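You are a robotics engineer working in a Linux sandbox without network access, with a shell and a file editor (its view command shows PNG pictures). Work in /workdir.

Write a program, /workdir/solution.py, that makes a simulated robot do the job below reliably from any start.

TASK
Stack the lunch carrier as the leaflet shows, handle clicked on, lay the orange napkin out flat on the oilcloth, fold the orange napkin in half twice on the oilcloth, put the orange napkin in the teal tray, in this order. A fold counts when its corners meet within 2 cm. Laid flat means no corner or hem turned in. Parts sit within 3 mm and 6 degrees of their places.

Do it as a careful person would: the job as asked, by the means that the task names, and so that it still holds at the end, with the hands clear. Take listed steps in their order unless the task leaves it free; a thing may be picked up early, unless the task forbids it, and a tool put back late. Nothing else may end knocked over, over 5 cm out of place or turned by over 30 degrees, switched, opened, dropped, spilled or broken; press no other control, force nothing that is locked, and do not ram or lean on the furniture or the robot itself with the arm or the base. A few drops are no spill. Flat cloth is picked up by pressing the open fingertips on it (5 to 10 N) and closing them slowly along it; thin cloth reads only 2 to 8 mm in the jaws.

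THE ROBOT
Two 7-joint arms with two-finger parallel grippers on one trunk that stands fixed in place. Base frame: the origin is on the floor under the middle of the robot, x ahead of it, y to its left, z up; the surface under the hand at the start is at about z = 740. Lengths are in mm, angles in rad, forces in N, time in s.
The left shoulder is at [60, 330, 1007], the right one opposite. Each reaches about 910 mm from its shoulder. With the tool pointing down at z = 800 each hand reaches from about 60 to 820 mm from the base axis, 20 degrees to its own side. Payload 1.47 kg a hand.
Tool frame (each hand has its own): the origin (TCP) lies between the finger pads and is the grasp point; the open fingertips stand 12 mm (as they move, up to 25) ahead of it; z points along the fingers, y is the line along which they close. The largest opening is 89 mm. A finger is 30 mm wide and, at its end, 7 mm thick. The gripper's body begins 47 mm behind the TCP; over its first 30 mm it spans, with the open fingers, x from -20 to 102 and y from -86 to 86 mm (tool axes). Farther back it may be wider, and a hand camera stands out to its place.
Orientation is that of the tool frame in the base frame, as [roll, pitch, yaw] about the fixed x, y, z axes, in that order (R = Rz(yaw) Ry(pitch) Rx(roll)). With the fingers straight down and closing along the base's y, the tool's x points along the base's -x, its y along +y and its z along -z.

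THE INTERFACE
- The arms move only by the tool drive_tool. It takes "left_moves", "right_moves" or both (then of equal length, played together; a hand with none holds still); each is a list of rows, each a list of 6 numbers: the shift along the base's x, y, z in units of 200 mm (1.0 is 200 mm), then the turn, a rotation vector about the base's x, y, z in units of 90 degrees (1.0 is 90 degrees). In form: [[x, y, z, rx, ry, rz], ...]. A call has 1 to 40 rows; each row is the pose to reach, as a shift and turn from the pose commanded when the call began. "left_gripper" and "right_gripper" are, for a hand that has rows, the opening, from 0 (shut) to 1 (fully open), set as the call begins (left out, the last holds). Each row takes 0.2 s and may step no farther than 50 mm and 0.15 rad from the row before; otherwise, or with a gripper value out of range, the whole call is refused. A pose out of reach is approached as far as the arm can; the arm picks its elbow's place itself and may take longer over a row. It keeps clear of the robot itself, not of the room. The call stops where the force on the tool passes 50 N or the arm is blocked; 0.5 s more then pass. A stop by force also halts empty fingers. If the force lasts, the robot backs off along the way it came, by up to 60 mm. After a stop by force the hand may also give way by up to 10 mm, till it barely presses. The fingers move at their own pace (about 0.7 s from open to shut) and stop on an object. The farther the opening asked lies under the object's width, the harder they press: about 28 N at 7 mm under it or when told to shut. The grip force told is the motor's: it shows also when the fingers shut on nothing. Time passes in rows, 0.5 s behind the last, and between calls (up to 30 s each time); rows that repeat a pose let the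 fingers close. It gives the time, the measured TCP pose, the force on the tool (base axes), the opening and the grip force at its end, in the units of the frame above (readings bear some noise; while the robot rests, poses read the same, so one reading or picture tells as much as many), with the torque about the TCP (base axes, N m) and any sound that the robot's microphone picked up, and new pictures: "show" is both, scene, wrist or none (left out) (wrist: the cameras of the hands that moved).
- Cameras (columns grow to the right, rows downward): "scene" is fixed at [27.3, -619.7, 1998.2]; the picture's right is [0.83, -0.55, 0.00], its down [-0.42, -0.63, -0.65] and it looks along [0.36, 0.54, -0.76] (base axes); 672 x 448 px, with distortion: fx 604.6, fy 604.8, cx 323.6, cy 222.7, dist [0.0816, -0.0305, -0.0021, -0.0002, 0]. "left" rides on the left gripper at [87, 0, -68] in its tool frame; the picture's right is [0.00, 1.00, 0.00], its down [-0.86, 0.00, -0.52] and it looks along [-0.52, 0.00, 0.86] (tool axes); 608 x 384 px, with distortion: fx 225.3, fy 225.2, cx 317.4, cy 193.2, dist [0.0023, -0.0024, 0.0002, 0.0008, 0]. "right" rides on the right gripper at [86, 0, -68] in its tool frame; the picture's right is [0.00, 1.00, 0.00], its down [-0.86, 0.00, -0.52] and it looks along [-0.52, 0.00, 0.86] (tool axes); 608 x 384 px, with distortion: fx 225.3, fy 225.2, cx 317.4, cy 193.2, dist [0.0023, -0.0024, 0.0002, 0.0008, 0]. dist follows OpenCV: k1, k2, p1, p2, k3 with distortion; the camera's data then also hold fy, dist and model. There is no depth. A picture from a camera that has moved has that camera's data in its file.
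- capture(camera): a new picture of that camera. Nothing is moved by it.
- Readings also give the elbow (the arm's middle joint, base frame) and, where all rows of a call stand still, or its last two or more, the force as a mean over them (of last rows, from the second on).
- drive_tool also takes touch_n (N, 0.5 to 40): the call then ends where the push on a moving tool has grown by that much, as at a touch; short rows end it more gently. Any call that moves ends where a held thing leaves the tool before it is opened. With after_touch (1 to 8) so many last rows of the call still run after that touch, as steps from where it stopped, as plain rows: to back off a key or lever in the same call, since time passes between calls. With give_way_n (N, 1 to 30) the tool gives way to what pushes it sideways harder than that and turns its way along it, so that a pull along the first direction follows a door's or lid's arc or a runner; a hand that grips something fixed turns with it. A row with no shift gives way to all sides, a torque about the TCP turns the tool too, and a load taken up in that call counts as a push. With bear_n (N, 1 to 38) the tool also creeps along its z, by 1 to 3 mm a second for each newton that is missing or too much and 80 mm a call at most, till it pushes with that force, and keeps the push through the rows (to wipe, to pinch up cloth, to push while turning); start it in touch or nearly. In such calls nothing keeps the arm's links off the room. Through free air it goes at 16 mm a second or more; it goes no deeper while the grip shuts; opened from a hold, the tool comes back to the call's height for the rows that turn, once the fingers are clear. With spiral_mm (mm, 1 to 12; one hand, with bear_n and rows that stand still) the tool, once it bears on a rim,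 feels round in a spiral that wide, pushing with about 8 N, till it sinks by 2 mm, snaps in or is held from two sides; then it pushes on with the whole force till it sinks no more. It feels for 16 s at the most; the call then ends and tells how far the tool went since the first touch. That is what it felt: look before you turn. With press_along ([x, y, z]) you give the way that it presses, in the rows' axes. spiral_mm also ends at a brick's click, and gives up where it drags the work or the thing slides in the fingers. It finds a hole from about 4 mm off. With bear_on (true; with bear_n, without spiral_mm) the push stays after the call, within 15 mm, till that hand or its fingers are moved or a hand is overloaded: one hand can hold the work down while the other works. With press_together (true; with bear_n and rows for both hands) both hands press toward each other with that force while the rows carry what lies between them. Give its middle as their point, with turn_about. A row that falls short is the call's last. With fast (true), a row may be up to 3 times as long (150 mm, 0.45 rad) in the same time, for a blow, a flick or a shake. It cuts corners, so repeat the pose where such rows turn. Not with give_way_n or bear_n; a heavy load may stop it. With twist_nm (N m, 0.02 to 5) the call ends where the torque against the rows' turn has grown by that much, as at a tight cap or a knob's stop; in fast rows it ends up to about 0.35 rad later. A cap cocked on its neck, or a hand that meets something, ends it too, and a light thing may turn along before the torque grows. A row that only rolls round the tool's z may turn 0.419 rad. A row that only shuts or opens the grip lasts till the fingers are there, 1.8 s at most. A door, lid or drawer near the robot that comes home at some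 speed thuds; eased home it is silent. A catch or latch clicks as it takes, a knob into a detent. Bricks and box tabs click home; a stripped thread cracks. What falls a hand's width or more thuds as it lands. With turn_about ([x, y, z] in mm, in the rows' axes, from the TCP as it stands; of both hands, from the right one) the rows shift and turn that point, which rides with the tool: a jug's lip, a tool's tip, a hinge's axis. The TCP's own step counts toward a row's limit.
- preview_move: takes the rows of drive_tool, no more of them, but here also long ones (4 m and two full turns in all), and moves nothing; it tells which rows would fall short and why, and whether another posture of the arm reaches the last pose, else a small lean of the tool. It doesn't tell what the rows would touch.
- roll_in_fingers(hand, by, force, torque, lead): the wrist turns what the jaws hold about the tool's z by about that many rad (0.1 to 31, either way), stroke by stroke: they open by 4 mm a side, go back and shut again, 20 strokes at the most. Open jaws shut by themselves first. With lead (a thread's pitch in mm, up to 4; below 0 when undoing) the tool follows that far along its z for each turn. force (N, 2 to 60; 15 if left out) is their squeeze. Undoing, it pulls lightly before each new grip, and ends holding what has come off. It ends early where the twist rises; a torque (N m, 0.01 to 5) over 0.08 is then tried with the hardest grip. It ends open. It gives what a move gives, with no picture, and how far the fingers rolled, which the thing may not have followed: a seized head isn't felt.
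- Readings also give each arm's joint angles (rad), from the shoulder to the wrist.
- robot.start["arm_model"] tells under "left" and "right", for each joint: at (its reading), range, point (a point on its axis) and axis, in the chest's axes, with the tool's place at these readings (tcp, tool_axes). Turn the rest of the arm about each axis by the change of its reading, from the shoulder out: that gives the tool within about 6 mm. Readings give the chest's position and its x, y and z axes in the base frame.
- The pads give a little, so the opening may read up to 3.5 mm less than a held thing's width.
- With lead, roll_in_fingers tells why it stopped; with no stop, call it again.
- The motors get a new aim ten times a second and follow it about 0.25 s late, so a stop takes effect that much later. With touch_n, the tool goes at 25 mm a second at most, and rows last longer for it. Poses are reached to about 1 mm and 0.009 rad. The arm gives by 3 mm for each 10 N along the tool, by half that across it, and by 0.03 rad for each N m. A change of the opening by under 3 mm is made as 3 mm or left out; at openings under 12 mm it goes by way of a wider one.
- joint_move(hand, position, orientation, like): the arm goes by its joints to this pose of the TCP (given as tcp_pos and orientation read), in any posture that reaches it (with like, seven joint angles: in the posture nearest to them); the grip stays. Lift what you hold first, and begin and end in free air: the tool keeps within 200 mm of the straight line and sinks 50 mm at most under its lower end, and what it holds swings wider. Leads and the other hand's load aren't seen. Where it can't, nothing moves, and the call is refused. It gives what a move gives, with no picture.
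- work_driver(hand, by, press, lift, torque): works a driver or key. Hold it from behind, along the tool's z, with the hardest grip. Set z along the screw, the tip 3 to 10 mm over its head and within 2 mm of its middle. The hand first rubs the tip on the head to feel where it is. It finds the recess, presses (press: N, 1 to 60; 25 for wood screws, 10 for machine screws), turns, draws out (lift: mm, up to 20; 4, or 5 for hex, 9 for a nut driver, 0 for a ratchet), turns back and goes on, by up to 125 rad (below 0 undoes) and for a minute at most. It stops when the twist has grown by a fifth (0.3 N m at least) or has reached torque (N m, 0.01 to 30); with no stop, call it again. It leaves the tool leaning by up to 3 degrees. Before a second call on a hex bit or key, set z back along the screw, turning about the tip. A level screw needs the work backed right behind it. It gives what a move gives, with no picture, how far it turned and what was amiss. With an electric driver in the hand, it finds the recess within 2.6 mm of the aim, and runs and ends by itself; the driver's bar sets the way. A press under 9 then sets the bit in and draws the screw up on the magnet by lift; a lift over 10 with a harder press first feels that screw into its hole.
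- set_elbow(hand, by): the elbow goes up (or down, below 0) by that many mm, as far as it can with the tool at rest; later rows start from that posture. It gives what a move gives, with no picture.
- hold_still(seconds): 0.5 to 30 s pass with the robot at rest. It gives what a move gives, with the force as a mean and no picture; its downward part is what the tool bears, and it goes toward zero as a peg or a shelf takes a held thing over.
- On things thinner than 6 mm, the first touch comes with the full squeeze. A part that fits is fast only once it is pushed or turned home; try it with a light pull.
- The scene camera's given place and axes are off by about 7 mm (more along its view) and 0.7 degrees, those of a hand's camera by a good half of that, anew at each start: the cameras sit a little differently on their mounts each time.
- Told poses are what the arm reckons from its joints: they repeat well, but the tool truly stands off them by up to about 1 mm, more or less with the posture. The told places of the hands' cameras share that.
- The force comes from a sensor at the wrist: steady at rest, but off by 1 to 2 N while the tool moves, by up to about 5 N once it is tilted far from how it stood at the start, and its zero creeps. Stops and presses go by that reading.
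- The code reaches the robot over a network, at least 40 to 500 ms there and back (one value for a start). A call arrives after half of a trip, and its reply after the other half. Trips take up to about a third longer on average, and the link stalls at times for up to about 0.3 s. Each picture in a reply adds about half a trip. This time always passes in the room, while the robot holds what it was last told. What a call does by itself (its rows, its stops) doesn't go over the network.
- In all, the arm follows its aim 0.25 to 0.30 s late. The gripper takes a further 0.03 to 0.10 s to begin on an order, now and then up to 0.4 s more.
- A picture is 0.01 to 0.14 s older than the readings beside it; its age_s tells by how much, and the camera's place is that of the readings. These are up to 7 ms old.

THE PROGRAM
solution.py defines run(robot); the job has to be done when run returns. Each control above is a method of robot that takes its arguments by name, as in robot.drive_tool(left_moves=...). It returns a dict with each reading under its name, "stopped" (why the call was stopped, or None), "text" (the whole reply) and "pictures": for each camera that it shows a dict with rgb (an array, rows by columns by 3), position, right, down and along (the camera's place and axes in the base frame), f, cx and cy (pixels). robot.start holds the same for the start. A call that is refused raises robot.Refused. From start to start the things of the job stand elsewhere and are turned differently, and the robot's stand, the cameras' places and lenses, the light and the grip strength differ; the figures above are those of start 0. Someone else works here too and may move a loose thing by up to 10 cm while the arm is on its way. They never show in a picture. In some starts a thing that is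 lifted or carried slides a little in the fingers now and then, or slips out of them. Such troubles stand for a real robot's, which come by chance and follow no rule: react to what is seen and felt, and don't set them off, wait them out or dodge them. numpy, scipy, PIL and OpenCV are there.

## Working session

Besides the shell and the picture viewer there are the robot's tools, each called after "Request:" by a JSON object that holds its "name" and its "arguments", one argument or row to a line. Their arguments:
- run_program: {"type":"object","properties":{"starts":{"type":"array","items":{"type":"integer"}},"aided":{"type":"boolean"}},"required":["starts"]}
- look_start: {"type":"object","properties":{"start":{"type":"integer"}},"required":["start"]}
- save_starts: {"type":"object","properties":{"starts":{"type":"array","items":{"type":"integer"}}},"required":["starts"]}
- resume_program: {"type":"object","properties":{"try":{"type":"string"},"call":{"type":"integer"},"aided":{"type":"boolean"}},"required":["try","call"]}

Start 0 reads:
time_s: 0.0
left_tcp_pos: [471.0, 452.3, 1026.4]
left_orientation: [-3.141, 0.002, -3.141]
left_ft_force: [0.0, 0.0, 0.0]
left_wrist_torque: [0.0, 0.0, 0.0]
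left_finger_gap: 88.9
left_finger_force: 0.0
left_joint angles: [-1.236, -0.267, 0.85, 2.047, 0.208, 1.278, 2.676]
left_elbow: [83.2, 276.0, 1299.0]
right_tcp_pos: [443.7, -444.5, 995.8]
right_orientation: [3.142, 0.0, 3.141]
right_ft_force: [0.0, 0.0, 0.0]
right_wrist_torque: [0.0, 0.0, 0.0]
right_finger_gap: 88.9
right_finger_force: 0.0
right_joint angles: [-0.827, -0.284, 0.487, 2.215, 0.141, 1.183, 2.73]
right_elbow: [53.2, -285.9, 1300.9]
chest position: [-0.1, -0.1, 1006.9]
chest axes: [[1.0, 0.0, 0.0], [0.0, 1.0, 0.0], [0.0, 0.0, 1.0]]
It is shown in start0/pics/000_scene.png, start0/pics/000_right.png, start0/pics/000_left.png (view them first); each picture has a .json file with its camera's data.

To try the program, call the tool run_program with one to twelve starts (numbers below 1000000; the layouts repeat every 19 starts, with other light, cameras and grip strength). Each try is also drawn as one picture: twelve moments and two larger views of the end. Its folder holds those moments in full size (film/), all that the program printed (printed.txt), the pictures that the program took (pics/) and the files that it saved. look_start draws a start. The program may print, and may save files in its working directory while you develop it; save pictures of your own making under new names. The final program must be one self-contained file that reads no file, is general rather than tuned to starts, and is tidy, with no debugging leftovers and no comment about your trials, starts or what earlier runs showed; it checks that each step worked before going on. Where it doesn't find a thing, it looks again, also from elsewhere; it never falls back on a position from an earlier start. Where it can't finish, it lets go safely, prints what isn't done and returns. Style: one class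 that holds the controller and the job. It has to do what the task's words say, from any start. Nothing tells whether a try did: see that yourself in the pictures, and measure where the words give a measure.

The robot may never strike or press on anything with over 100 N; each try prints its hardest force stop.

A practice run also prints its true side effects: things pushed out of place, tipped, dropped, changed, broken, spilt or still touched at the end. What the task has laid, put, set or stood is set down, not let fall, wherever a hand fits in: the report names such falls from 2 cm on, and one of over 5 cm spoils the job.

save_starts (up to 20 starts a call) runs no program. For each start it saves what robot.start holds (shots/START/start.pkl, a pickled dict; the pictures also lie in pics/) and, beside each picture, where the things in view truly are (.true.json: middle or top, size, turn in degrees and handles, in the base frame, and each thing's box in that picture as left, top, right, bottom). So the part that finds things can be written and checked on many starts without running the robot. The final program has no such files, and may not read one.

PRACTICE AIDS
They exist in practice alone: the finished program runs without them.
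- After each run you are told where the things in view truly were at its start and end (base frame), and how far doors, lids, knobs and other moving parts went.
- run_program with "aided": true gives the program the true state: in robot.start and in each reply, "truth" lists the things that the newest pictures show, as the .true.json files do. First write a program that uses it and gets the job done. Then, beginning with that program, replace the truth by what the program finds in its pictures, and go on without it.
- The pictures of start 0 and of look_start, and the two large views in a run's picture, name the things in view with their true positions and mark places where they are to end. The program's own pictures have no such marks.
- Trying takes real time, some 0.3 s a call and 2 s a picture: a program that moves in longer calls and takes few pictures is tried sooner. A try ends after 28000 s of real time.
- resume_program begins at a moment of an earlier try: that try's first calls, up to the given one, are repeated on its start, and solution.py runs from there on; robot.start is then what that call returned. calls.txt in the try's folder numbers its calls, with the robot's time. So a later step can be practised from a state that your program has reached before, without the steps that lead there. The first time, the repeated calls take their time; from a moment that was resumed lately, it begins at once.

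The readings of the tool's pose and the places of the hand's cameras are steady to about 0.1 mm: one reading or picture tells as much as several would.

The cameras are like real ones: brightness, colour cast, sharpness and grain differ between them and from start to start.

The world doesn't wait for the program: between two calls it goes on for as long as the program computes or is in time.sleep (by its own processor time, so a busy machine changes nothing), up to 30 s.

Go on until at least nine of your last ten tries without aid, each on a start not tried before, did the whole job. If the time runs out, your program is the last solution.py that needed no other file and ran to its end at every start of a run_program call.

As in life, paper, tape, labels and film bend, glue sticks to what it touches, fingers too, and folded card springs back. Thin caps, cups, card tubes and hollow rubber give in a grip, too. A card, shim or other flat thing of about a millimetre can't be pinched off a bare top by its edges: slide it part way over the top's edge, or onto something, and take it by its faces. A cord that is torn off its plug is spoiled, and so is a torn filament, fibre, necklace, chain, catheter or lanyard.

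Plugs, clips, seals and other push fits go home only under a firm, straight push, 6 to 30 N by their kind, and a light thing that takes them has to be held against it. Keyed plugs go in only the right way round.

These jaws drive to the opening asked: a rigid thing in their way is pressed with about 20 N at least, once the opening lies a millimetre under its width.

```bash
cd /workdir; ls -laR . | head -60; nproc; free -g; python3 -c "import cv2,scipy,numpy;print(cv2.__version__,scipy.__version__,numpy.__version__)"; pip list 2>/dev/null | head -80
```

```text
.:
total 16
drwxr-xr-x  4 agent agent 4096 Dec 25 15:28 .
drwxr-xr-x 22 root  root  4096 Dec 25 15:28 ..
drwxr-xr-x  2 agent agent 4096 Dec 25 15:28 pics
drwxr-xr-x  3 agent agent 4096 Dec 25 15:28 start0

./pics:
total 8
drwxr-xr-x 2 agent agent 4096 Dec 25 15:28 .
drwxr-xr-x 4 agent agent 4096 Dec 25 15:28 ..

./start0:
total 12
drwxr-xr-x 3 agent agent 4096 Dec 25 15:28 .
drwxr-xr-x 4 agent agent 4096 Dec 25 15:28 ..
drwxr-xr-x 2 agent agent 4096 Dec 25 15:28 pics

./start0/pics:
total 1120
drwxr-xr-x 2 agent agent   4096 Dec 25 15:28 .
drwxr-xr-x 3 agent agent   4096 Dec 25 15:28 ..
-rw-r--r-- 1 agent agent    270 Jan  1  1970 000_left.json
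-rw-r--r-- 1 agent agent 286096 Jan  1  1970 000_left.png
-rw-r--r-- 1 agent agent    272 Jan  1  1970 000_right.json
-rw-r--r-- 1 agent agent 310060 Jan  1  1970 000_right.png
-rw-r--r-- 1 agent agent    276 Jan  1  1970 000_scene.json
-rw-r--r-- 1 agent agent 526542 Jan  1  1970 000_scene.png
2
               total        used        free      shared  buff/cache   available
Mem:               3           0           3           0           0           3
Swap:              0           0           0
4.12.0 1.16.1 2.3.5
```

View /workdir/start0/pics/000_scene.png

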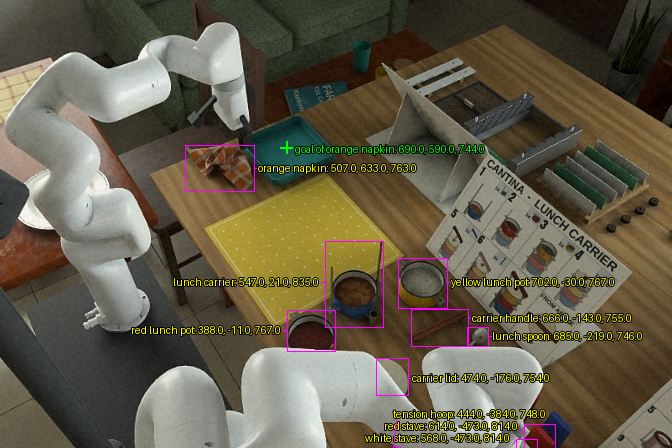

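View /workdir/start0/pics/000_left.png

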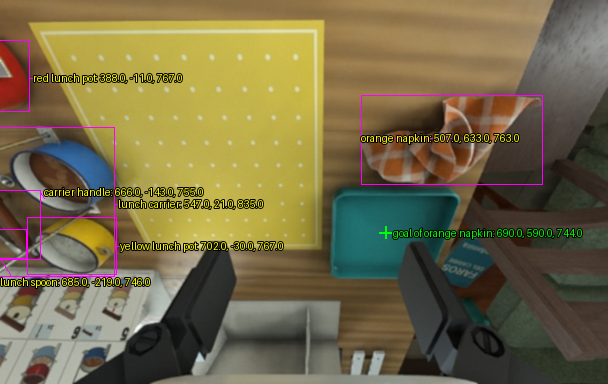

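View /workdir/start0/pics/000_right.png

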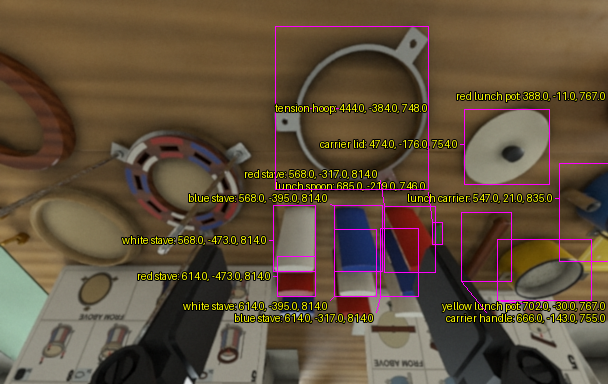

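Request:
{"name": "save_starts", "arguments": {
  "starts": [0,1,2,3,4,5,6,7,8,9,10,11,12,13,14,15,16,17,18]
}}

```text
shots/0: start.pkl, pics/000_scene.true.json, pics/000_right.true.json, pics/000_left.true.json
shots/1: start.pkl, pics/000_scene.true.json, pics/000_right.true.json, pics/000_left.true.json
shots/2: start.pkl, pics/000_scene.true.json, pics/000_right.true.json, pics/000_left.true.json
shots/3: start.pkl, pics/000_scene.true.json, pics/000_right.true.json, pics/000_left.true.json
shots/4: start.pkl, pics/000_scene.true.json, pics/000_right.true.json, pics/000_left.true.json
shots/5: start.pkl, pics/000_scene.true.json, pics/000_right.true.json, pics/000_left.true.json
shots/6: start.pkl, pics/000_scene.true.json, pics/000_right.true.json, pics/000_left.true.json
shots/7: start.pkl, pics/000_scene.true.json, pics/000_right.true.json, pics/000_left.true.json
shots/8: start.pkl, pics/000_scene.true.json, pics/000_right.true.json, pics/000_left.true.json
shots/9: start.pkl, pics/000_scene.true.json, pics/000_right.true.json, pics/000_left.true.json
shots/10: start.pkl, pics/000_scene.true.json, pics/000_right.true.json, pics/000_left.true.json
shots/11: start.pkl, pics/000_scene.true.json, pics/000_right.true.json, pics/000_left.true.json
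shots/12: start.pkl, pics/000_scene.true.json, pics/000_right.true.json, pics/000_left.true.json
shots/13: start.pkl, pics/000_scene.true.json, pics/000_right.true.json, pics/000_left.true.json
shots/14: start.pkl, pics/000_scene.true.json, pics/000_right.true.json, pics/000_left.true.json
shots/15: start.pkl, pics/000_scene.true.json, pics/000_right.true.json, pics/000_left.true.json
shots/16: start.pkl, pics/000_scene.true.json, pics/000_right.true.json, pics/000_left.true.json
shots/17: start.pkl, pics/000_scene.true.json, pics/000_right.true.json, pics/000_left.true.json
shots/18: start.pkl, pics/000_scene.true.json, pics/000_right.true.json, pics/000_left.true.json
```

```bash
cd /workdir; cat start0/pics/*.json; ls -R shots | head -40; ls pics | head
```

```text
{"position": [385.4, 452.3, 1094.4], "right": [0.0013, 1.0, 0.001], "down": [0.8553, -0.0017, 0.5181], "along": [0.5181, 0.0002, -0.8553], "f": 225.3, "cx": 317.4, "cy": 193.2, "fy": 225.2, "dist": [0.0023, -0.0024, 0.0002, 0.0008, 0], "model": "radial", "age_s": 0.021}{"position": [356.9, -444.8, 1063.9], "right": [0.0009, 1.0, 0.0002], "down": [0.8565, -0.001, 0.5162], "along": [0.5162, -0.0002, -0.8565], "f": 225.3, "cx": 317.4, "cy": 193.2, "fy": 225.2, "dist": [0.0023, -0.0024, 0.0002, 0.0008, 0], "model": "radial", "age_s": 0.032}{"position": [27.3, -619.7, 1998.2], "right": [0.8346, -0.5508, 0.0], "down": [-0.4183, -0.6339, -0.6505], "along": [0.3583, 0.5429, -0.7595], "f": 604.6, "cx": 323.6, "cy": 222.7, "fy": 604.8, "dist": [0.0816, -0.0305, -0.0021, -0.0002, 0], "model": "radial", "age_s": 0.105}shots:
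0
1
10
11
12
13
14
15
16
17
18
2
3
4
5
6
7
8
9

shots/0:
pics
start.pkl

shots/0/pics:
000_left.json
000_left.png
000_left.true.json
000_right.json
000_right.png
000_right.true.json
000_scene.json
000_scene.png
000_scene.true.json

shots/1:
pics
start.pkl
```

```bash
cd /workdir; cat shots/0/pics/000_scene.true.json; echo; python3 -c "
import pickle
d=pickle.load(open('shots/0/start.pkl','rb'))
for k,v in d.items():
    if k=='pictures':
        for c,p in v.items(): print(c,{a:(b if a!='rgb' else b.shape) for a,b in p.items()})
    else: print(k,repr(v))
"
mkdir -p tmp; python3 -c "
import cv2,numpy as np
ims=[cv2.imread(f'shots/{i}/pics/000_scene.png') for i in range(19)]
print([i.shape for i in ims])
for k in range(0,19,6):
    s=ims[k:k+6]
    while len(s)<6: s.append(np.zeros_like(ims[0]))
    cv2.imwrite(f'tmp/m{k}.png',np.vstack([np.hstack(s[0:2]),np.hstack(s[2:4]),np.hstack(s[4:6])]))
"
```

```text
{"time_s": 0.0, "things": [{"name": "lunch carrier", "centre": [547.0, 21.0, 835.0], "size": [158.0, 145.0, 191.0], "yaw": -1.0, "tilt": 0, "foot_top_z": [740.0, 931.0], "box": [325, 241, 383, 327]}, {"name": "red lunch pot", "centre": [388.0, -11.0, 767.0], "size": [158.0, 111.0, 54.0], "yaw": -90.0, "tilt": 0, "foot_top_z": [740.0, 794.0], "box": [287, 310, 335, 351]}, {"name": "yellow lunch pot", "centre": [702.0, -30.0, 767.0], "size": [158.0, 111.0, 54.0], "yaw": -90.0, "tilt": 0, "foot_top_z": [740.0, 794.0], "box": [398, 258, 447, 308]}, {"name": "carrier lid", "centre": [474.0, -176.0, 754.0], "size": [112.0, 112.0, 29.0], "yaw": -88.0, "tilt": 0, "foot_top_z": [740.0, 769.0], "box": [376, 358, 408, 395]}, {"name": "lunch spoon", "centre": [685.0, -219.0, 746.0], "size": [32.0, 12.0, 151.0], "yaw": 101.0, "tilt": 90, "foot_top_z": [737.0, 755.0], "box": [467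, 327, 488, 346]}, {"name": "carrier handle", "centre": [666.0, -143.0, 755.0], "size": [154.0, 18.0, 30.0], "yaw": -5.0, "tilt": 0, "foot_top_z": [740.0, 770.0], "box": [411, 309, 468, 346]}, {"name": "orange napkin", "centre": [507.0, 633.0, 763.0], "corners": [[429.0, 754.0, 768.0], [503.0, 523.0, 741.0], [567.0, 632.0, 758.0], [439.0, 764.0, 764.0]], "top_z": 816.0, "own_corners": [[549.0, 615.0, 741.0], [503.0, 523.0, 741.0], [532.0, 637.0, 816.0], [439.0, 764.0, 764.0]], "lies_open": 0.21, "box": [185, 145, 254, 191]}, {"name": "oilcloth", "top": [540.0, 270.0, 740.0], "size": [380.0, 400.0], "yaw": -90.0}, {"name": "lunch tray", "top": [690.0, 590.0, 744.0], "size": [212.0, 212.0], "yaw": -90.0}, {"name": "white stave", "centre": [568.0, -473.0, 814.0], "size": [47.0, 11.0, 132.0], "yaw": -90.0, "tilt": 0, "foot_top_z": [748.0, 880.0], "box": [516, 439, 537, 455]}, {"name": "blue stave", "centre": [568.0, -395.0, 814.0], "size": [47.0, 11.0, 132.0], "yaw": -90.0, "tilt": 0, "foot_top_z": [748.0, 880.0]}, {"name": "red stave", "centre": [614.0, -473.0, 814.0], "size": [47.0, 11.0, 132.0], "yaw": -90.0, "tilt": 0, "foot_top_z": [748.0, 880.0], "box": [524, 424, 555, 456]}, {"name": "white stave", "centre": [614.0, -395.0, 814.0], "size": [47.0, 11.0, 132.0], "yaw": -90.0, "tilt": 0, "foot_top_z": [748.0, 880.0]}, {"name": "red stave", "centre": [568.0, -317.0, 814.0], "size": [47.0, 11.0, 132.0], "yaw": -90.0, "tilt": 0, "foot_top_z": [748.0, 880.0]}, {"name": "tension hoop", "centre": [444.0, -384.0, 748.0], "size": [204.0, 196.0, 16.0], "yaw": -60.0, "tilt": 0, "foot_top_z": [740.0, 756.0], "box": [393, 446, 400, 454]}, {"name": "blue stave", "centre": [614.0, -317.0, 814.0], "size": [47.0, 11.0, 132.0], "yaw": -90.0, "tilt": 0, "foot_top_z": [748.0, 880.0]}]}
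stopped None
text 'time_s: 0.0\nleft_tcp_pos: [471.0, 452.3, 1026.4]\nleft_orientation: [-3.141, 0.002, -3.141]\nleft_ft_force: [0.0, 0.0, 0.0]\nleft_wrist_torque: [0.0, 0.0, 0.0]\nleft_finger_gap: 88.9\nleft_finger_force: 0.0\nleft_joint angles: [-1.236, -0.267, 0.85, 2.047, 0.208, 1.278, 2.676]\nleft_elbow: [83.2, 276.0, 1299.0]\nright_tcp_pos: [443.7, -444.5, 995.8]\nright_orientation: [3.142, 0.0, 3.141]\nright_ft_force: [0.0, 0.0, 0.0]\nright_wrist_torque: [0.0, 0.0, 0.0]\nright_finger_gap: 88.9\nright_finger_force: 0.0\nright_joint angles: [-0.827, -0.284, 0.487, 2.215, 0.141, 1.183, 2.73]\nright_elbow: [53.2, -285.9, 1300.9]\nchest position: [-0.1, -0.1, 1006.9]\nchest axes: [[1.0, 0.0, 0.0], [0.0, 1.0, 0.0], [0.0, 0.0, 1.0]]'
time_s 0.0
left_tcp_pos [471.0, 452.3, 1026.4]
left_orientation [-3.141, 0.002, -3.141]
left_ft_force [0.0, 0.0, 0.0]
left_wrist_torque [0.0, 0.0, 0.0]
left_finger_gap 88.9
left_finger_force 0.0
left_joint angles [-1.236, -0.267, 0.85, 2.047, 0.208, 1.278, 2.676]
left_elbow [83.2, 276.0, 1299.0]
right_tcp_pos [443.7, -444.5, 995.8]
right_orientation [3.142, 0.0, 3.141]
right_ft_force [0.0, 0.0, 0.0]
right_wrist_torque [0.0, 0.0, 0.0]
right_finger_gap 88.9
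right_finger_force 0.0
right_joint angles [-0.827, -0.284, 0.487, 2.215, 0.141, 1.183, 2.73]
right_elbow [53.2, -285.9, 1300.9]
chest position [-0.1, -0.1, 1006.9]
chest axes [[1.0, 0.0, 0.0], [0.0, 1.0, 0.0], [0.0, 0.0, 1.0]]
scene {'position': array([  27.3, -619.7, 1998.2]), 'right': array([ 0.8346, -0.5508,  0.    ]), 'down': array([-0.4183, -0.6339, -0.6505]), 'along': array([ 0.3583,  0.5429, -0.7595]), 'f': 604.6, 'cx': 323.6, 'cy': 222.7, 'fy': 604.8, 'dist': array([ 0.0816, -0.0305, -0.0021, -0.0002,  0.    ]), 'model': 'radial', 'age_s': 0.105, 'rgb': (448, 672, 3)}
right {'position': array([ 356.9, -444.8, 1063.9]), 'right': array([9.e-04, 1.e+00, 2.e-04]), 'down': array([ 0.8565, -0.001 ,  0.5162]), 'along': array([ 5.162e-01, -2.000e-04, -8.565e-01]), 'f': 225.3, 'cx': 317.4, 'cy': 193.2, 'fy': 225.2, 'dist': array([ 0.0023, -0.0024,  0.0002,  0.0008,  0.    ]), 'model': 'radial', 'age_s': 0.032, 'rgb': (384, 608, 3)}
left {'position': array([ 385.4,  452.3, 1094.4]), 'right': array([0.0013, 1.    , 0.001 ]), 'down': array([ 0.8553, -0.0017,  0.5181]), 'along': array([ 5.181e-01,  2.000e-04, -8.553e-01]), 'f': 225.3, 'cx': 317.4, 'cy': 193.2, 'fy': 225.2, 'dist': array([ 0.0023, -0.0024,  0.0002,  0.0008,  0.    ]), 'model': 'radial', 'age_s': 0.021, 'rgb': (384, 608, 3)}
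arm_model {'left': {'at': [-1.23622, -0.26721, 0.8498, 2.0464, 0.20857, 1.2781, 2.67629], 'range': [[-3.05433, 3.05433], [-2.02458, 2.05949], [-3.05433, 3.05433], [-0.05236, 3.15905], [-3.05433, 3.05433], [-1.65806, 3.10669], [-3.05433, 3.05433]], 'point': [[60.0, 330.0, 0.0], [60.0, 330.0, 0.0], [34.6, 257.0, 282.6], [82.8, 275.6, 291.8], [402.8, 418.1, 266.2], [402.8, 418.1, 266.2], [470.9, 452.2, 169.3]], 'axis': [[0.0, 0.0, -1.0], [-0.9445, 0.3285, 0.0], [0.0867, 0.2493, -0.9645], [-0.3855, 0.9011, 0.1983], [-0.8563, -0.4295, 0.2868], [-0.4483, 0.8939, 0.0], [-0.0017, -0.0008, 1.0]], 'slides': [False, False, False, False, False, False, False], 'tcp': [471.1, 452.3, 19.5], 'tool_axes': [[-1.0, 0.0004, -0.0017], [0.0004, 1.0, 0.0008], [0.0017, 0.0008, -1.0]]}, 'right': {'at': [-0.82729, -0.28431, 0.48677, 2.21535, 0.14207, 1.18316, 2.73022], 'range': [[-3.05433, 3.05433], [-2.02458, 2.05949], [-3.05433, 3.05433], [-0.05236, 3.15905], [-3.05433, 3.05433], [-1.65806, 3.10669], [-3.05433, 3.05433]], 'point': [[60.0, -330.0, 0.0], [60.0, -330.0, 0.0], [4.4, -269.5, 281.2], [52.6, -285.7, 294.3], [374.2, -414.0, 235.6], [374.2, -414.0, 235.6], [443.8, -444.4, 138.6]], 'axis': [[0.0, 0.0, 1.0], [0.7361, 0.6768, 0.0], [-0.1898, 0.2065, 0.9599], [0.3467, 0.9288, -0.1312], [0.8484, -0.3702, -0.3785], [0.3999, 0.9166, -0.0001], [-0.0006, 0.0001, -1.0]], 'slides': [False, False, False, False, False, False, False], 'tcp': [443.7, -444.3, -11.2], 'tool_axes': [[-1.0, 0.0001, 0.0006], [0.0001, 1.0, 0.0001], [-0.0006, 0.0001, -1.0]]}}
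[(448, 672, 3), (448, 672, 3), (448, 672, 3), (448, 672, 3), (448, 672, 3), (448, 672, 3), (448, 672, 3), (448, 672, 3), (448, 672, 3), (448, 672, 3), (448, 672, 3), (448, 672, 3), (448, 672, 3), (448, 672, 3), (448, 672, 3), (448, 672, 3), (448, 672, 3), (448, 672, 3), (448, 672, 3)]
```

View /workdir/tmp/m0.png

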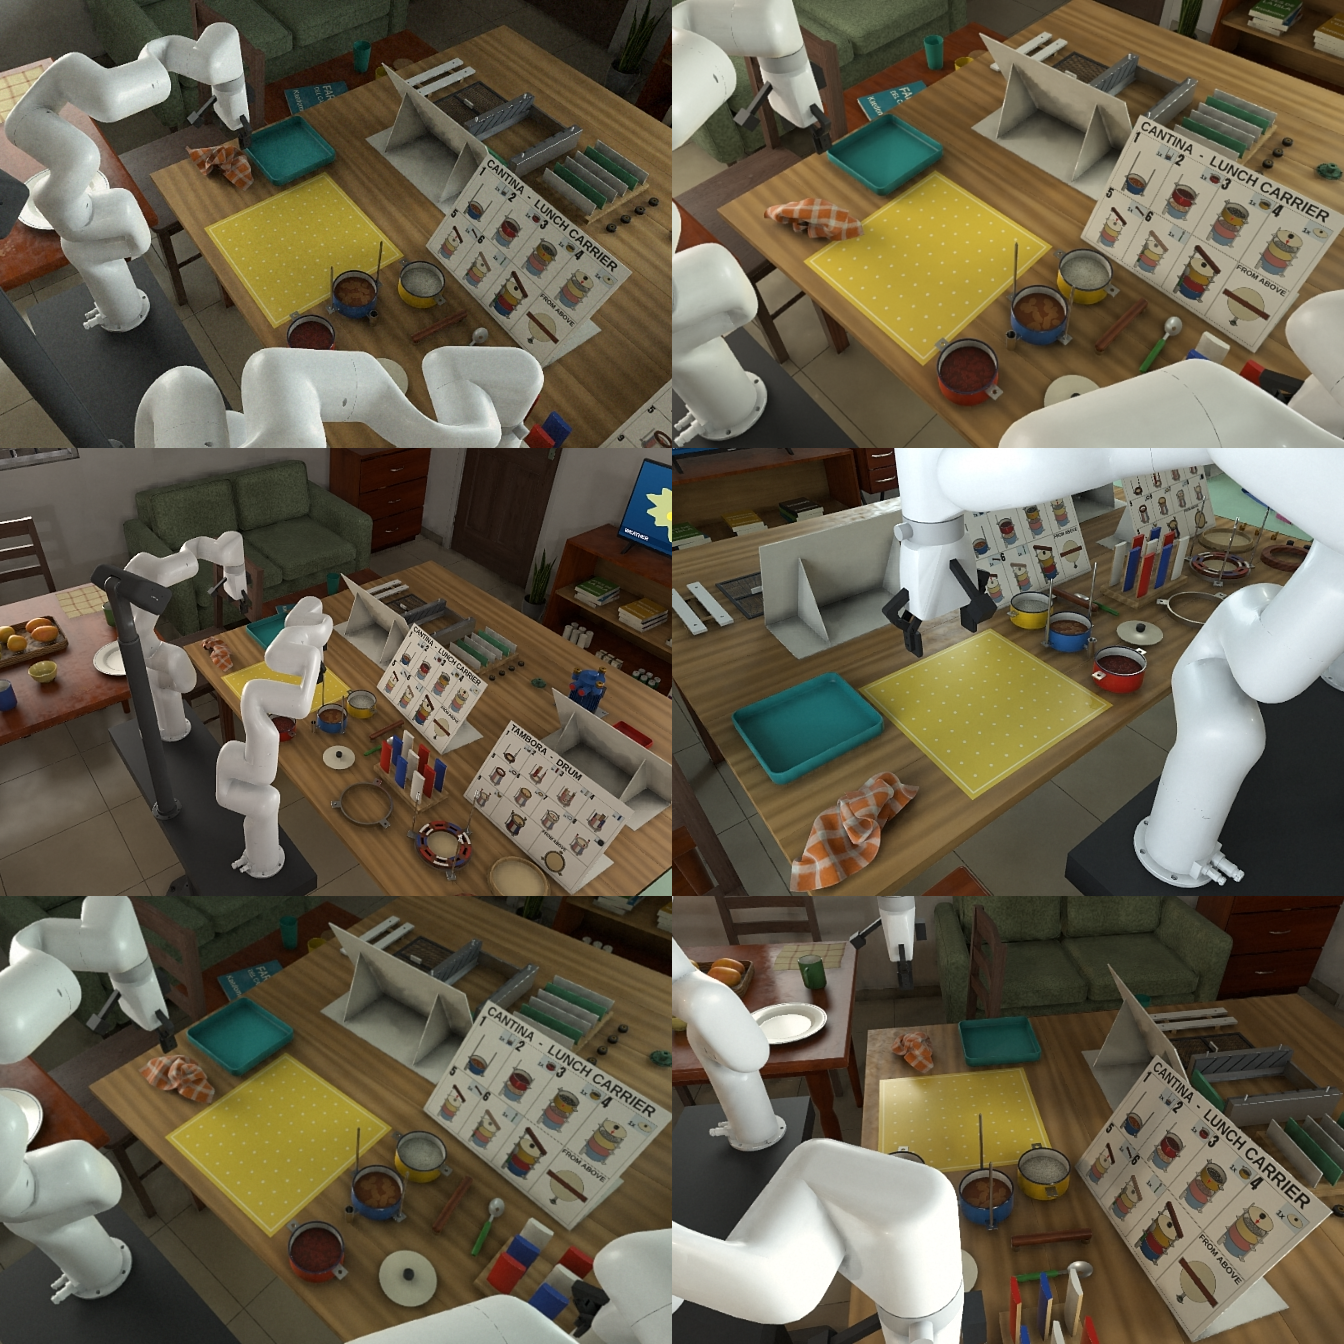

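View /workdir/tmp/m6.png

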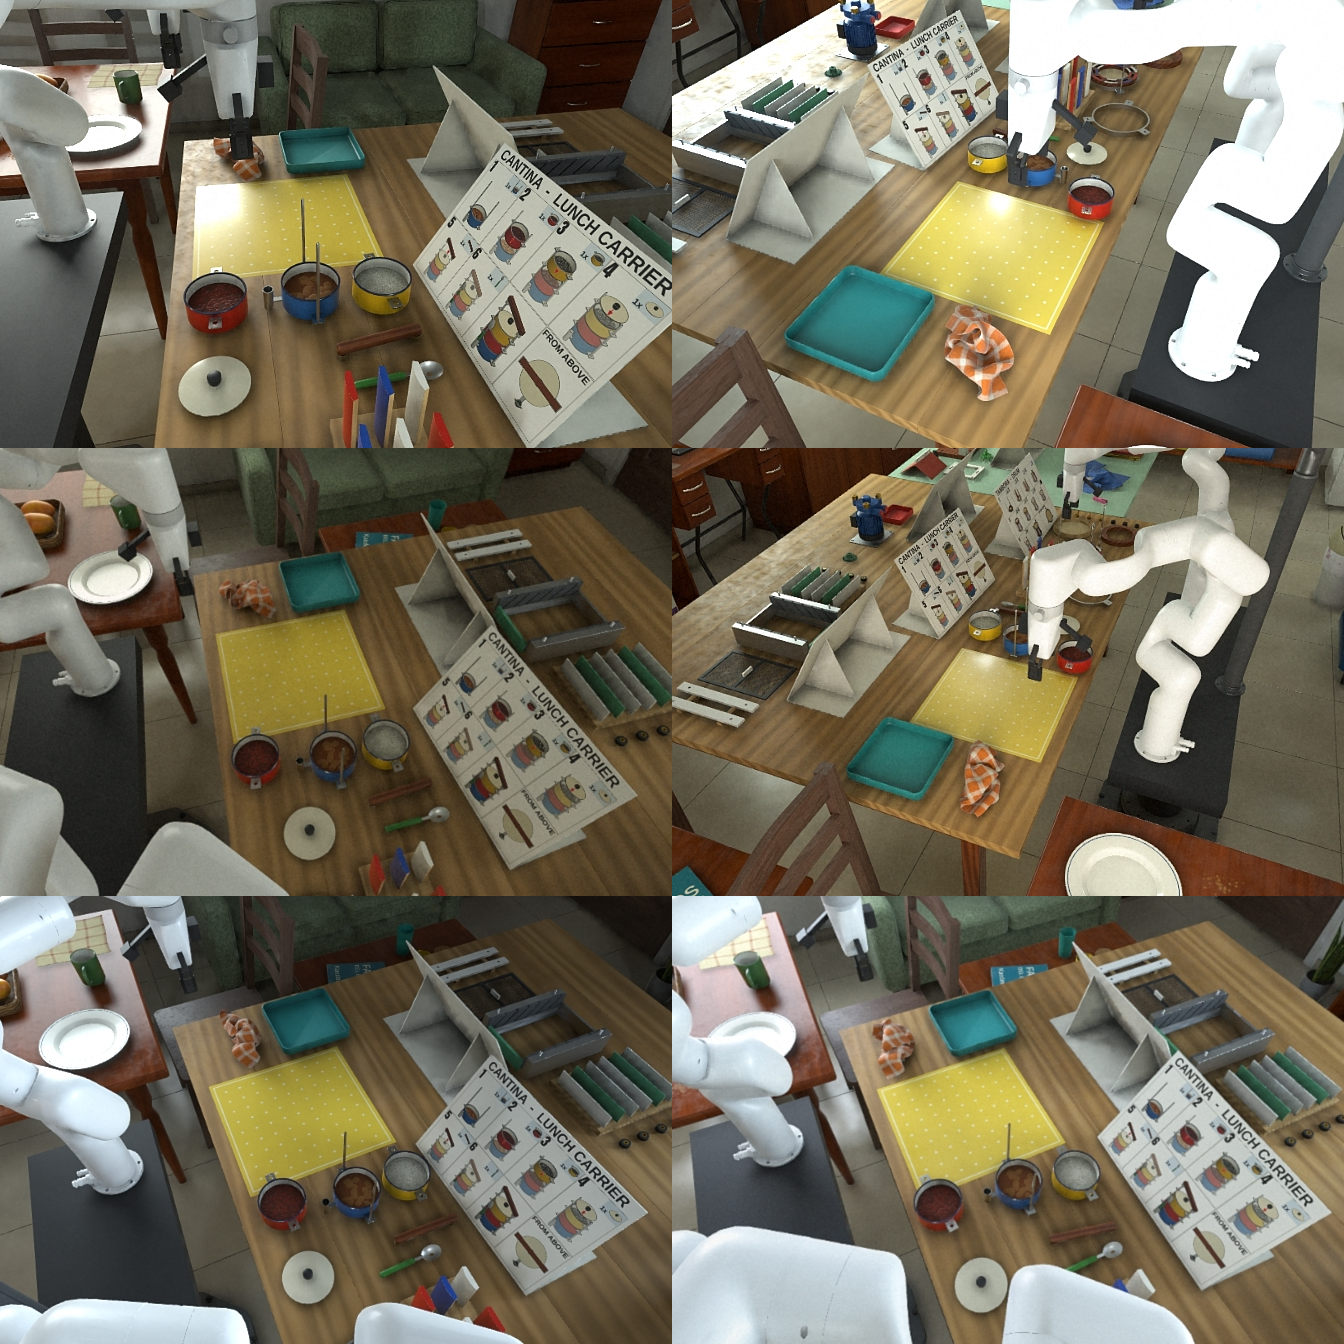

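```bash
cd /workdir; python3 -c "
import json,pickle
for i in range(19):
    d=pickle.load(open(f'shots/{i}/start.pkl','rb'))
    T={}
    for c in ['scene','left','right']:
        for t in json.load(open(f'shots/{i}/pics/000_{c}.true.json'))['things']: T[t['name']]=t
    print(i, d['left_tcp_pos'],d['right_tcp_pos'],d['scene']['position'],d['chest position'])
    s=''
    for n,t in T.items():
        if 'stave' in n: continue
        c=t.get('centre',t.get('top'))
        s+=f\"{n.replace('lunch ','').replace('carrier ','')}:{c[0]:.0f},{c[1]:.0f},{c[2]:.0f}/{t.get('yaw',0):.0f} \"
    print('   ',s)
"
```

```text
Traceback (most recent call last):
  File "<string>", line 8, in <module>
    print(i, d['left_tcp_pos'],d['right_tcp_pos'],d['scene']['position'],d['chest position'])
                                                  ~^^^^^^^^^
KeyError: 'scene'
```

```bash
cd /workdir; python3 -c "
import json,pickle
for i in range(19):
    d=pickle.load(open(f'shots/{i}/start.pkl','rb'))
    T={}
    for c in ['scene','left','right']:
        for t in json.load(open(f'shots/{i}/pics/000_{c}.true.json'))['things']: T[t['name']]=t
    P=d['pictures']
    print(i, d['left_tcp_pos'],d['right_tcp_pos'],P['scene']['position'],P['scene']['f'],P['left']['f'],P['right']['f'],P['left']['rgb'].shape,d['left_orientation'],d['right_orientation'])
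    s=''
    for n,t in T.items():
        if 'stave' in n: continue
        c=t.get('centre',t.get('top'))
        s+=f\"{n.replace('lunch ','').replace('carrier ','')}:{c[0]:.0f},{c[1]:.0f},{c[2]:.0f}/{t.get('yaw',0):.0f} \"
    print('   ',s)
"
```

```text
0 [471.0, 452.3, 1026.4] [443.7, -444.5, 995.8] [  27.3 -619.7 1998.2] 604.6 225.3 225.3 (384, 608, 3) [-3.141, 0.002, -3.141] [3.142, 0.0, 3.141]
    carrier:547,21,835/-1 red pot:388,-11,767/-90 yellow pot:702,-30,767/-90 lid:474,-176,754/-88 spoon:685,-219,746/101 handle:666,-143,755/-5 orange napkin:507,633,763/0 oilcloth:540,270,740/-90 tray:690,590,744/-90 tension hoop:444,-384,748/-60 
1 [420.7, 483.6, 1059.8] [448.2, -428.7, 1090.8] [  20.6 -334.9 1727.7] 575.7 225.3 225.3 (384, 608, 3) [-3.142, 0.0, -3.14] [3.141, 0.0, -3.141]
    carrier:545,29,835/-93 red pot:378,47,767/-92 yellow pot:700,17,767/-92 lid:470,-132,754/-90 spoon:680,-181,746/93 handle:658,-104,755/-3 orange napkin:426,572,770/0 oilcloth:540,320,740/-90 tray:690,640,744/-90 tension hoop:444,-333,748/-60 
2 [420.7, 460.9, 1084.0] [461.6, 30.8, 1030.9] [ -409.3 -1307.5  2306.2] 604.6 225.3 225.3 (384, 608, 3) [-3.141, -0.002, 3.141] [3.141, 0.0, 3.142]
    carrier:544,35,835/-94 red pot:380,101,767/-84 yellow pot:699,37,767/-87 lid:480,-124,754/-91 spoon:637,-163,746/90 handle:698,-118,755/1 orange napkin:401,645,765/0 oilcloth:540,320,740/-90 tray:690,640,744/-90 
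3 [402.8, 504.7, 1046.6] [448.4, -429.2, 1092.1] [-110.5  848.8 1449. ] 514.8 225.3 225.3 (384, 608, 3) [-3.141, 0.0, -3.138] [3.141, 0.0, 3.142]
    carrier:553,26,835/-94 red pot:391,54,767/-91 yellow pot:702,20,767/-90 lid:470,-132,754/-90 spoon:637,-163,746/90 handle:678,-116,755/4 orange napkin:420,675,764/0 oilcloth:540,320,740/-90 tray:690,640,744/-90 tension hoop:444,-333,748/-60 
4 [400.5, 500.1, 1039.2] [448.2, -429.2, 1074.7] [  78.2 -305.2 1766.6] 525.4 225.3 225.3 (384, 608, 3) [-3.141, 0.0, -3.14] [-3.142, -0.002, -3.141]
    carrier:547,31,835/-96 red pot:376,29,767/-92 yellow pot:702,20,767/-90 lid:470,-132,754/-90 spoon:673,-181,746/102 handle:659,-102,755/8 orange napkin:486,619,764/0 oilcloth:540,320,740/-90 tray:690,640,744/-90 tension hoop:444,-333,748/-60 
5 [445.4, 461.0, 1057.2] [448.1, -429.0, 1008.8] [ 484.6 -683.  1558.6] 516.0 225.3 225.3 (384, 608, 3) [3.141, 0.0, -3.141] [3.142, 0.0, -3.141]
    carrier:548,20,835/-90 red pot:392,101,767/-98 yellow pot:695,65,767/-90 lid:470,-132,754/-90 spoon:659,-163,746/90 handle:673,-96,755/-2 orange napkin:444,621,766/0 oilcloth:540,320,740/-90 tray:690,640,744/-90 tension hoop:444,-334,748/-60 
6 [347.0, 376.0, 1100.5] [462.5, 17.2, 1076.7] [ 467.2 -720.2 1419.2] 507.4 225.3 225.3 (384, 608, 3) [3.141, 0.0, -3.141] [3.142, 0.0, -3.141]
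    carrier:548,-13,835/-88 red pot:391,-13,767/-91 yellow pot:700,-21,767/-85 lid:385,-178,754/-93 spoon:677,-214,746/94 handle:663,-146,755/8 orange napkin:472,577,762/0 oilcloth:540,270,740/-90 tray:690,590,744/-90 
7 [420.3, 363.0, 1101.2] [431.8, -480.1, 1078.8] [ 125.1 1166.1 1692.4] 599.5 225.3 225.3 (384, 608, 3) [3.14, 0.002, -3.14] [3.142, 0.0, -3.14]
    carrier:548,-80,835/-90 red pot:391,-10,767/99 yellow pot:702,-80,767/-90 lid:469,-231,754/-90 spoon:638,-263,746/90 handle:668,-197,755/-8 orange napkin:466,505,767/0 oilcloth:540,220,740/-90 tray:690,540,744/-90 tension hoop:444,-433,748/-60 
8 [370.0, 278.0, 1077.7] [426.7, -492.1, 1098.8] [ 469.1 -556.5 1758.1] 457.1 225.3 225.3 (384, 608, 3) [-3.141, 0.0, -3.14] [3.141, 0.0, 3.141]
    carrier:598,-80,835/-90 red pot:438,-41,767/-100 yellow pot:746,-82,767/-87 lid:520,-232,754/-90 spoon:756,-267,746/91 handle:741,-201,755/4 orange napkin:519,525,762/0 oilcloth:590,220,740/-90 tray:740,540,744/-90 tension hoop:494,-433,748/-60 
9 [352.4, 526.2, 1100.3] [559.9, -458.4, 1001.4] [  61.7 1556.8 1983.3] 604.6 225.3 225.3 (384, 608, 3) [3.141, 0.0, -3.141] [-3.142, 0.0, 3.14]
    carrier:548,49,835/-85 red pot:372,70,767/-89 yellow pot:702,20,767/-90 lid:461,-113,754/-85 spoon:637,-163,746/90 handle:638,-110,749/2 orange napkin:473,607,763/0 oilcloth:540,320,740/-90 tray:690,640,744/-90 
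10 [365.3, 526.6, 1100.7] [448.2, -428.9, 1084.9] [ 300.2 -425.6 1783.1] 475.4 225.3 225.3 (384, 608, 3) [3.141, 0.0, 3.142] [-3.141, 0.0, -3.141]
    carrier:556,26,835/-88 red pot:402,69,767/-87 yellow pot:702,20,767/-90 lid:396,-104,754/-73 spoon:614,-163,746/90 handle:681,-115,755/-2 orange napkin:492,638,766/0 oilcloth:540,320,740/-90 tray:690,640,744/-90 tension hoop:444,-333,748/-60 
11 [395.9, 467.1, 1101.0] [434.0, -474.6, 1080.0] [ 300.4 -486.9 1755.6] 455.8 225.3 225.3 (384, 608, 3) [3.14, 0.0, -3.142] [-3.14, 0.0, -3.14]
    carrier:548,-38,835/-93 red pot:373,-11,767/96 yellow pot:702,-75,767/-89 lid:393,-210,754/-178 spoon:638,-263,746/90 handle:645,-206,755/-12 orange napkin:438,539,763/0 oilcloth:540,220,740/-90 tray:690,540,744/-90 tension hoop:444,-433,748/-60 
12 [351.7, 534.9, 1102.0] [462.8, 14.3, 1097.2] [  67.3 1381.3 1598.6] 604.6 225.3 225.3 (384, 608, 3) [3.14, 0.0, 3.14] [3.141, 0.0, 3.14]
    carrier:551,23,835/91 red pot:391,30,767/-99 yellow pot:702,20,767/-90 lid:470,-132,754/-90 spoon:699,-185,746/99 handle:621,-107,749/-9 orange napkin:457,603,759/0 oilcloth:540,320,740/-90 tray:690,640,744/-90 
13 [395.3, 504.0, 1046.3] [389.7, 44.8, 1101.3] [ 219.2 -590.  1480.4] 495.6 225.3 225.3 (384, 608, 3) [-3.141, 0.0, -3.141] [-3.141, 0.0, 3.14]
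    carrier:549,4,835/-94 red pot:385,-23,767/-93 yellow pot:701,-44,767/-90 lid:470,-182,754/-90 spoon:637,-213,746/90 handle:658,-164,749/-175 orange napkin:442,609,764/0 oilcloth:540,270,740/-90 tray:690,590,744/-90 teal tray:690,590,755/-90 
14 [308.4, 452.5, 1039.3] [448.3, -428.9, 1018.8] [ 302.7 -443.7 1768.1] 485.5 225.3 225.3 (384, 608, 3) [3.142, -0.004, 3.141] [3.141, 0.0, -3.14]
    carrier:544,36,835/-88 red pot:371,106,767/73 yellow pot:700,39,767/-86 lid:470,-132,754/-90 spoon:683,-166,746/89 handle:619,-108,749/-4 orange napkin:479,633,758/0 oilcloth:540,320,740/-90 tray:690,640,744/-90 tension hoop:444,-333,748/-60 
15 [361.7, 363.9, 1083.3] [547.8, -63.5, 1029.6] [ -50.7 -829.5 2326.1] 604.6 225.3 225.3 (384, 608, 3) [3.142, 0.0, -3.14] [-3.14, 0.0, -3.14]
    carrier:548,-80,835/-90 red pot:359,-23,767/-129 yellow pot:696,-57,767/-90 lid:470,-232,754/-90 spoon:692,-247,746/87 handle:646,-196,755/-3 orange napkin:480,498,765/0 oilcloth:540,220,740/-90 tray:690,540,744/-90 leaflet:906,-213,873/-89 
16 [400.1, 354.6, 1049.9] [462.3, 23.9, 1026.5] [ -91.8 -881.7 2250.8] 604.6 225.3 225.3 (384, 608, 3) [-3.14, 0.003, -3.142] [-3.141, 0.0, -3.141]
    carrier:555,-4,835/92 red pot:381,-71,767/-93 yellow pot:702,-80,767/-90 lid:482,-228,754/-93 spoon:655,-247,746/93 handle:681,-189,755/-4 orange napkin:445,478,768/0 oilcloth:540,220,740/-90 tray:690,540,744/-90 
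17 [377.1, 517.9, 1067.6] [552.5, -484.3, 992.1] [ 234.4   27.7 1942.4] 545.1 225.3 225.3 (384, 608, 3) [3.141, 0.0, 3.142] [3.142, 0.0, -3.141]
    carrier:548,-30,835/-90 red pot:389,-2,767/-97 yellow pot:697,-9,767/-89 lid:470,-182,754/-90 spoon:637,-213,746/90 handle:630,-146,749/175 orange napkin:491,612,763/0 oilcloth:540,270,740/-90 tray:690,590,744/-90 
18 [396.8, 503.0, 1061.3] [448.1, -429.2, 1048.2] [ 343.5 -439.8 1775. ] 474.7 225.3 225.3 (384, 608, 3) [3.141, 0.0, 3.14] [-3.141, 0.0, 3.142]
    carrier:553,35,835/-86 red pot:384,33,767/97 yellow pot:702,20,767/-90 lid:470,-132,754/-90 spoon:687,-188,746/90 handle:676,-97,755/2 orange napkin:471,622,762/0 oilcloth:540,320,740/-90 tray:690,640,744/-90 tension hoop:444,-334,748/-60 
```

```bash
cd /workdir; cat > lib0.py <<'EOF'
import numpy as np, cv2, pickle
from scipy.spatial.transform import Rotation as Rot
DOWN = np.array([[-1.,0,0],[0,1,0],[0,0,-1]])
def rz(d): return Rot.from_euler('z',d,degrees=True).as_matrix()
def ry(d): return Rot.from_euler('y',d,degrees=True).as_matrix()
def rx(d): return Rot.from_euler('x',d,degrees=True).as_matrix()
def ori(yaw=0,pitch=0): return rz(yaw)@ry(pitch)@DOWN
class B:
    def __init__(s,robot):
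        s.r=robot; s.last=dict(robot.start); s.n=0
    def upd(s,r):
        s.last.update({k:v for k,v in r.items()}); return r
    def pose(s,h):
        return np.array(s.last[h+'_tcp_pos'],float), Rot.from_euler('xyz',s.last[h+'_orientation']).as_matrix()
    def rows(s,h,p,R=None,step=45,astep=0.14,n=None):
        p0,R0=s.pose(h)
        d=np.array(p,float)-p0
        w=np.zeros(3) if R is None else Rot.from_matrix(R@R0.T).as_rotvec()
        n=n or max(1,int(np.ceil(max(np.linalg.norm(d)/step,np.linalg.norm(w)/astep))))
        return [list(d*k/n/200)+list(w*k/n/(np.pi/2)) for k in range(1,n+1)]
    def move(s,h,p,R=None,grip=None,step=45,hold=0,**kw):
        rows=s.rows(h,p,R,step)
        rows+= [rows[-1]]*hold
        a={h+'_moves':rows}
        if grip is not None: a[h+'_gripper']=grip/89.
        r=s.upd(s.r.drive_tool(**a,**kw))
        if r['stopped']: print('STOP',r['stopped'])
        return r
    def grip(s,h,g,n=1,**kw):
        return s.upd(s.r.drive_tool(**{h+'_moves':[[0]*6]*n,h+'_gripper':g/89.},**kw))
    def shot(s,c,name=None):
        r=s.r.capture(camera=c); p=r['pictures'][c]
        pickle.dump(dict(pic=p,state={k:v for k,v in s.last.items() if k not in('pictures','text')},truth=r.get('truth')),open(f'shot_{name or s.n}.pkl','wb')); s.n+=1
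        return p
    def camto(s,h,target,dist,yaw=0,pitch=0,**kw):
        R=ori(yaw,pitch); al=R@np.array([-.518,0,.855])
        p=np.array(target)-al*dist-R@np.array([87,0,-68.])
        return s.move(h,p,R,**kw)
EOF
cat > exp.py <<'EOF'
def run(robot):
    b=B(robot)
    T={t['name']:t for t in robot.start['truth']}
    print(T.keys())
    h='right'
    y0=T['oilcloth']['top'][1]-433
    b.move(h,[500,-200,1050],ori())
    r=b.camto(h,[880,y0,880],330,0,-28); print(r['text'])
    b.shot(h)
    for dy,dz in [(100,50),(-100,50),(100,-50),(-100,-50)]:
        r=b.camto(h,[906+dz*0.6,y0+dy,873+dz],230,0,-28); print(r['right_tcp_pos'])
        b.shot(h)
    b.move(h,[550,-150,1050],ori())
    for n,d,yaw,pit in [('lunch carrier',300,0,31),('lunch carrier',250,0,0),('red lunch pot',200,0,31),('yellow lunch pot',200,0,31),('carrier lid',180,0,31),('carrier handle',180,0,31),('carrier handle',180,90,0),('lunch spoon',180,90,0)]:
        c=np.array(T[n]['centre']); 
        p,R=b.pose(h); b.move(h,[p[0],p[1],1000])
        R=ori(yaw,pit); al=R@np.array([-.518,0,.855])
        p=c-al*d-R@np.array([87,0,-68.])
        b.move(h,[p[0],p[1],1000],R)
        r=b.move(h,p,R); print(n,p,r['right_tcp_pos'])
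        b.shot(h)
EOF
cat lib0.py exp.py > solution.py
```

```text
(no output)
```

Request:
{"name": "run_program", "arguments": {
  "starts": [1],
  "aided": true
}}

```text
start 1: the program ran to its end; ended at 51 s after 44 calls; force stops 0; side effects: none; picture: runs/002_start1/film.png
truly, at the start (base frame, mm): lunch carrier middle [545.0, 29.0, 835.0], turned -93.0 degrees; red lunch pot middle [378.0, 47.0, 767.0], turned -92.0 degrees; yellow lunch pot middle [700.0, 17.0, 767.0], turned -92.0 degrees; carrier lid middle [470.0, -132.0, 754.0], turned -90.0 degrees; lunch spoon middle [680.0, -181.0, 746.0], turned 93.0 degrees; carrier handle middle [658.0, -104.0, 755.0], turned -3.0 degrees; orange napkin middle [426.0, 572.0, 770.0], its own corners [[468.0, 579.0, 741.0], [479.0, 473.0, 741.0], [488.0, 542.0, 762.0], [380.0, 664.0, 742.0]], 16% lying open; oilcloth top [540.0, 320.0, 740.0], turned -90.0 degrees; lunch tray top [690.0, 640.0, 744.0], turned -90.0 degrees; white stave middle [568.0, -423.0, 814.0], turned -90.0 degrees; blue stave middle [568.0, -345.0, 814.0], turned -90.0 degrees; red stave middle [614.0, -423.0, 814.0], turned -90.0 degrees; white stave middle [614.0, -345.0, 814.0], turned -90.0 degrees; red stave middle [568.0, -267.0, 814.0], turned -90.0 degrees; blue stave middle [660.0, -423.0, 814.0], turned -90.0 degrees; tension hoop middle [444.0, -333.0, 748.0], turned -60.0 degrees
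truly, at the end (base frame, mm): lunch carrier middle [545.0, 29.0, 835.0], turned -93.0 degrees; red lunch pot middle [378.0, 47.0, 767.0], turned -92.0 degrees; yellow lunch pot middle [700.0, 17.0, 767.0], turned -92.0 degrees; carrier lid middle [470.0, -132.0, 754.0], turned -90.0 degrees; lunch spoon middle [680.0, -181.0, 746.0], turned 93.0 degrees; carrier handle middle [658.0, -104.0, 755.0], turned -3.0 degrees; orange napkin middle [426.0, 572.0, 770.0], its own corners [[468.0, 579.0, 741.0], [479.0, 473.0, 741.0], [488.0, 542.0, 762.0], [380.0, 664.0, 742.0]], 16% lying open; oilcloth top [540.0, 320.0, 740.0], turned -90.0 degrees; lunch tray top [690.0, 640.0, 744.0], turned -90.0 degrees; white stave middle [660.0, -267.0, 814.0], turned -90.0 degrees; blue stave middle [614.0, -267.0, 814.0], turned -90.0 degrees; red stave middle [568.0, -267.0, 814.0], turned -90.0 degrees; red stave middle [660.0, -345.0, 814.0], turned -90.0 degrees; white stave middle [614.0, -345.0, 814.0], turned -90.0 degrees; stave board middle [615.0, -345.0, 750.0], turned -90.0 degrees; blue stave middle [568.0, -345.0, 814.0], turned -90.0 degrees
dict_keys(['lunch carrier', 'red lunch pot', 'yellow lunch pot', 'carrier lid', 'lunch spoon', 'carrier handle', 'orange napkin', 'oilcloth', 'lunch tray', 'white stave', 'blue stave', 'red stave', 'tension hoop'])
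time_s: 3.7
left_tcp_pos: [420.7, 483.5, 1059.9]
left_orientation: [-3.142, 0.0, -3.14]
left_ft_force: [0.0, -0.2, 0.2]
left_wrist_torque: [0.04, 0.0, 0.0]
left_finger_gap: 88.8
left_finger_force: 0.1
left_joint angles: [-1.302, -0.424, 0.735, 2.068, 0.284, 1.403, 2.482]
left_elbow: [70.9, 238.9, 1290.0]
right_tcp_pos: [704.6, -113.4, 1029.6]
right_orientation: [-3.138, 0.483, -3.14]
right_ft_force: [0.2, -0.1, 0.0]
right_wrist_torque: [0.01, 0.01, 0.01]
right_finger_gap: 88.8
right_finger_force: 0.1
right_joint angles: [-1.85, -0.883, 1.728, 1.489, 0.93, 1.025, 3.007]
right_elbow: [174.0, -122.0, 1187.0]
right joints allow a turn about the tool's z of: [0.0, -6.283]
chest position: [0.0, -0.0, 1007.1]
chest axes: [[1.0, 0.0, 0.0], [0.0, 1.0, 0.0], [0.0, 0.0, 1.0]]
[762.8, -73.1, 1026.4]
[846.7, -211.4, 1021.0]
[815.4, -109.9, 969.9]
[786.9, -211.6, 922.1]
lunch carrier [ 583.45443375   29.         1031.80464051] [565.6, -67.5, 999.5]
lunch carrier [502.5   29.   980.75] [530.5, -16.1, 997.2]
red lunch pot [416.81994452  47.         863.83786402] [512.5, -8.0, 981.0]
yellow lunch pot [738.81994452  17.         863.83786402] [513.9, -8.1, 984.5]
carrier lid [ 508.89304668 -132.          830.84450872] [509.3, -132.2, 830.7]
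carrier handle [ 696.89304668 -104.          831.84450872] [553.1, -126.6, 996.4]
carrier handle [ 658.   -110.24  840.9 ] [657.6, -110.4, 840.0]
lunch spoon [ 680.   -187.24  831.9 ] [679.9, -187.5, 832.8]
```

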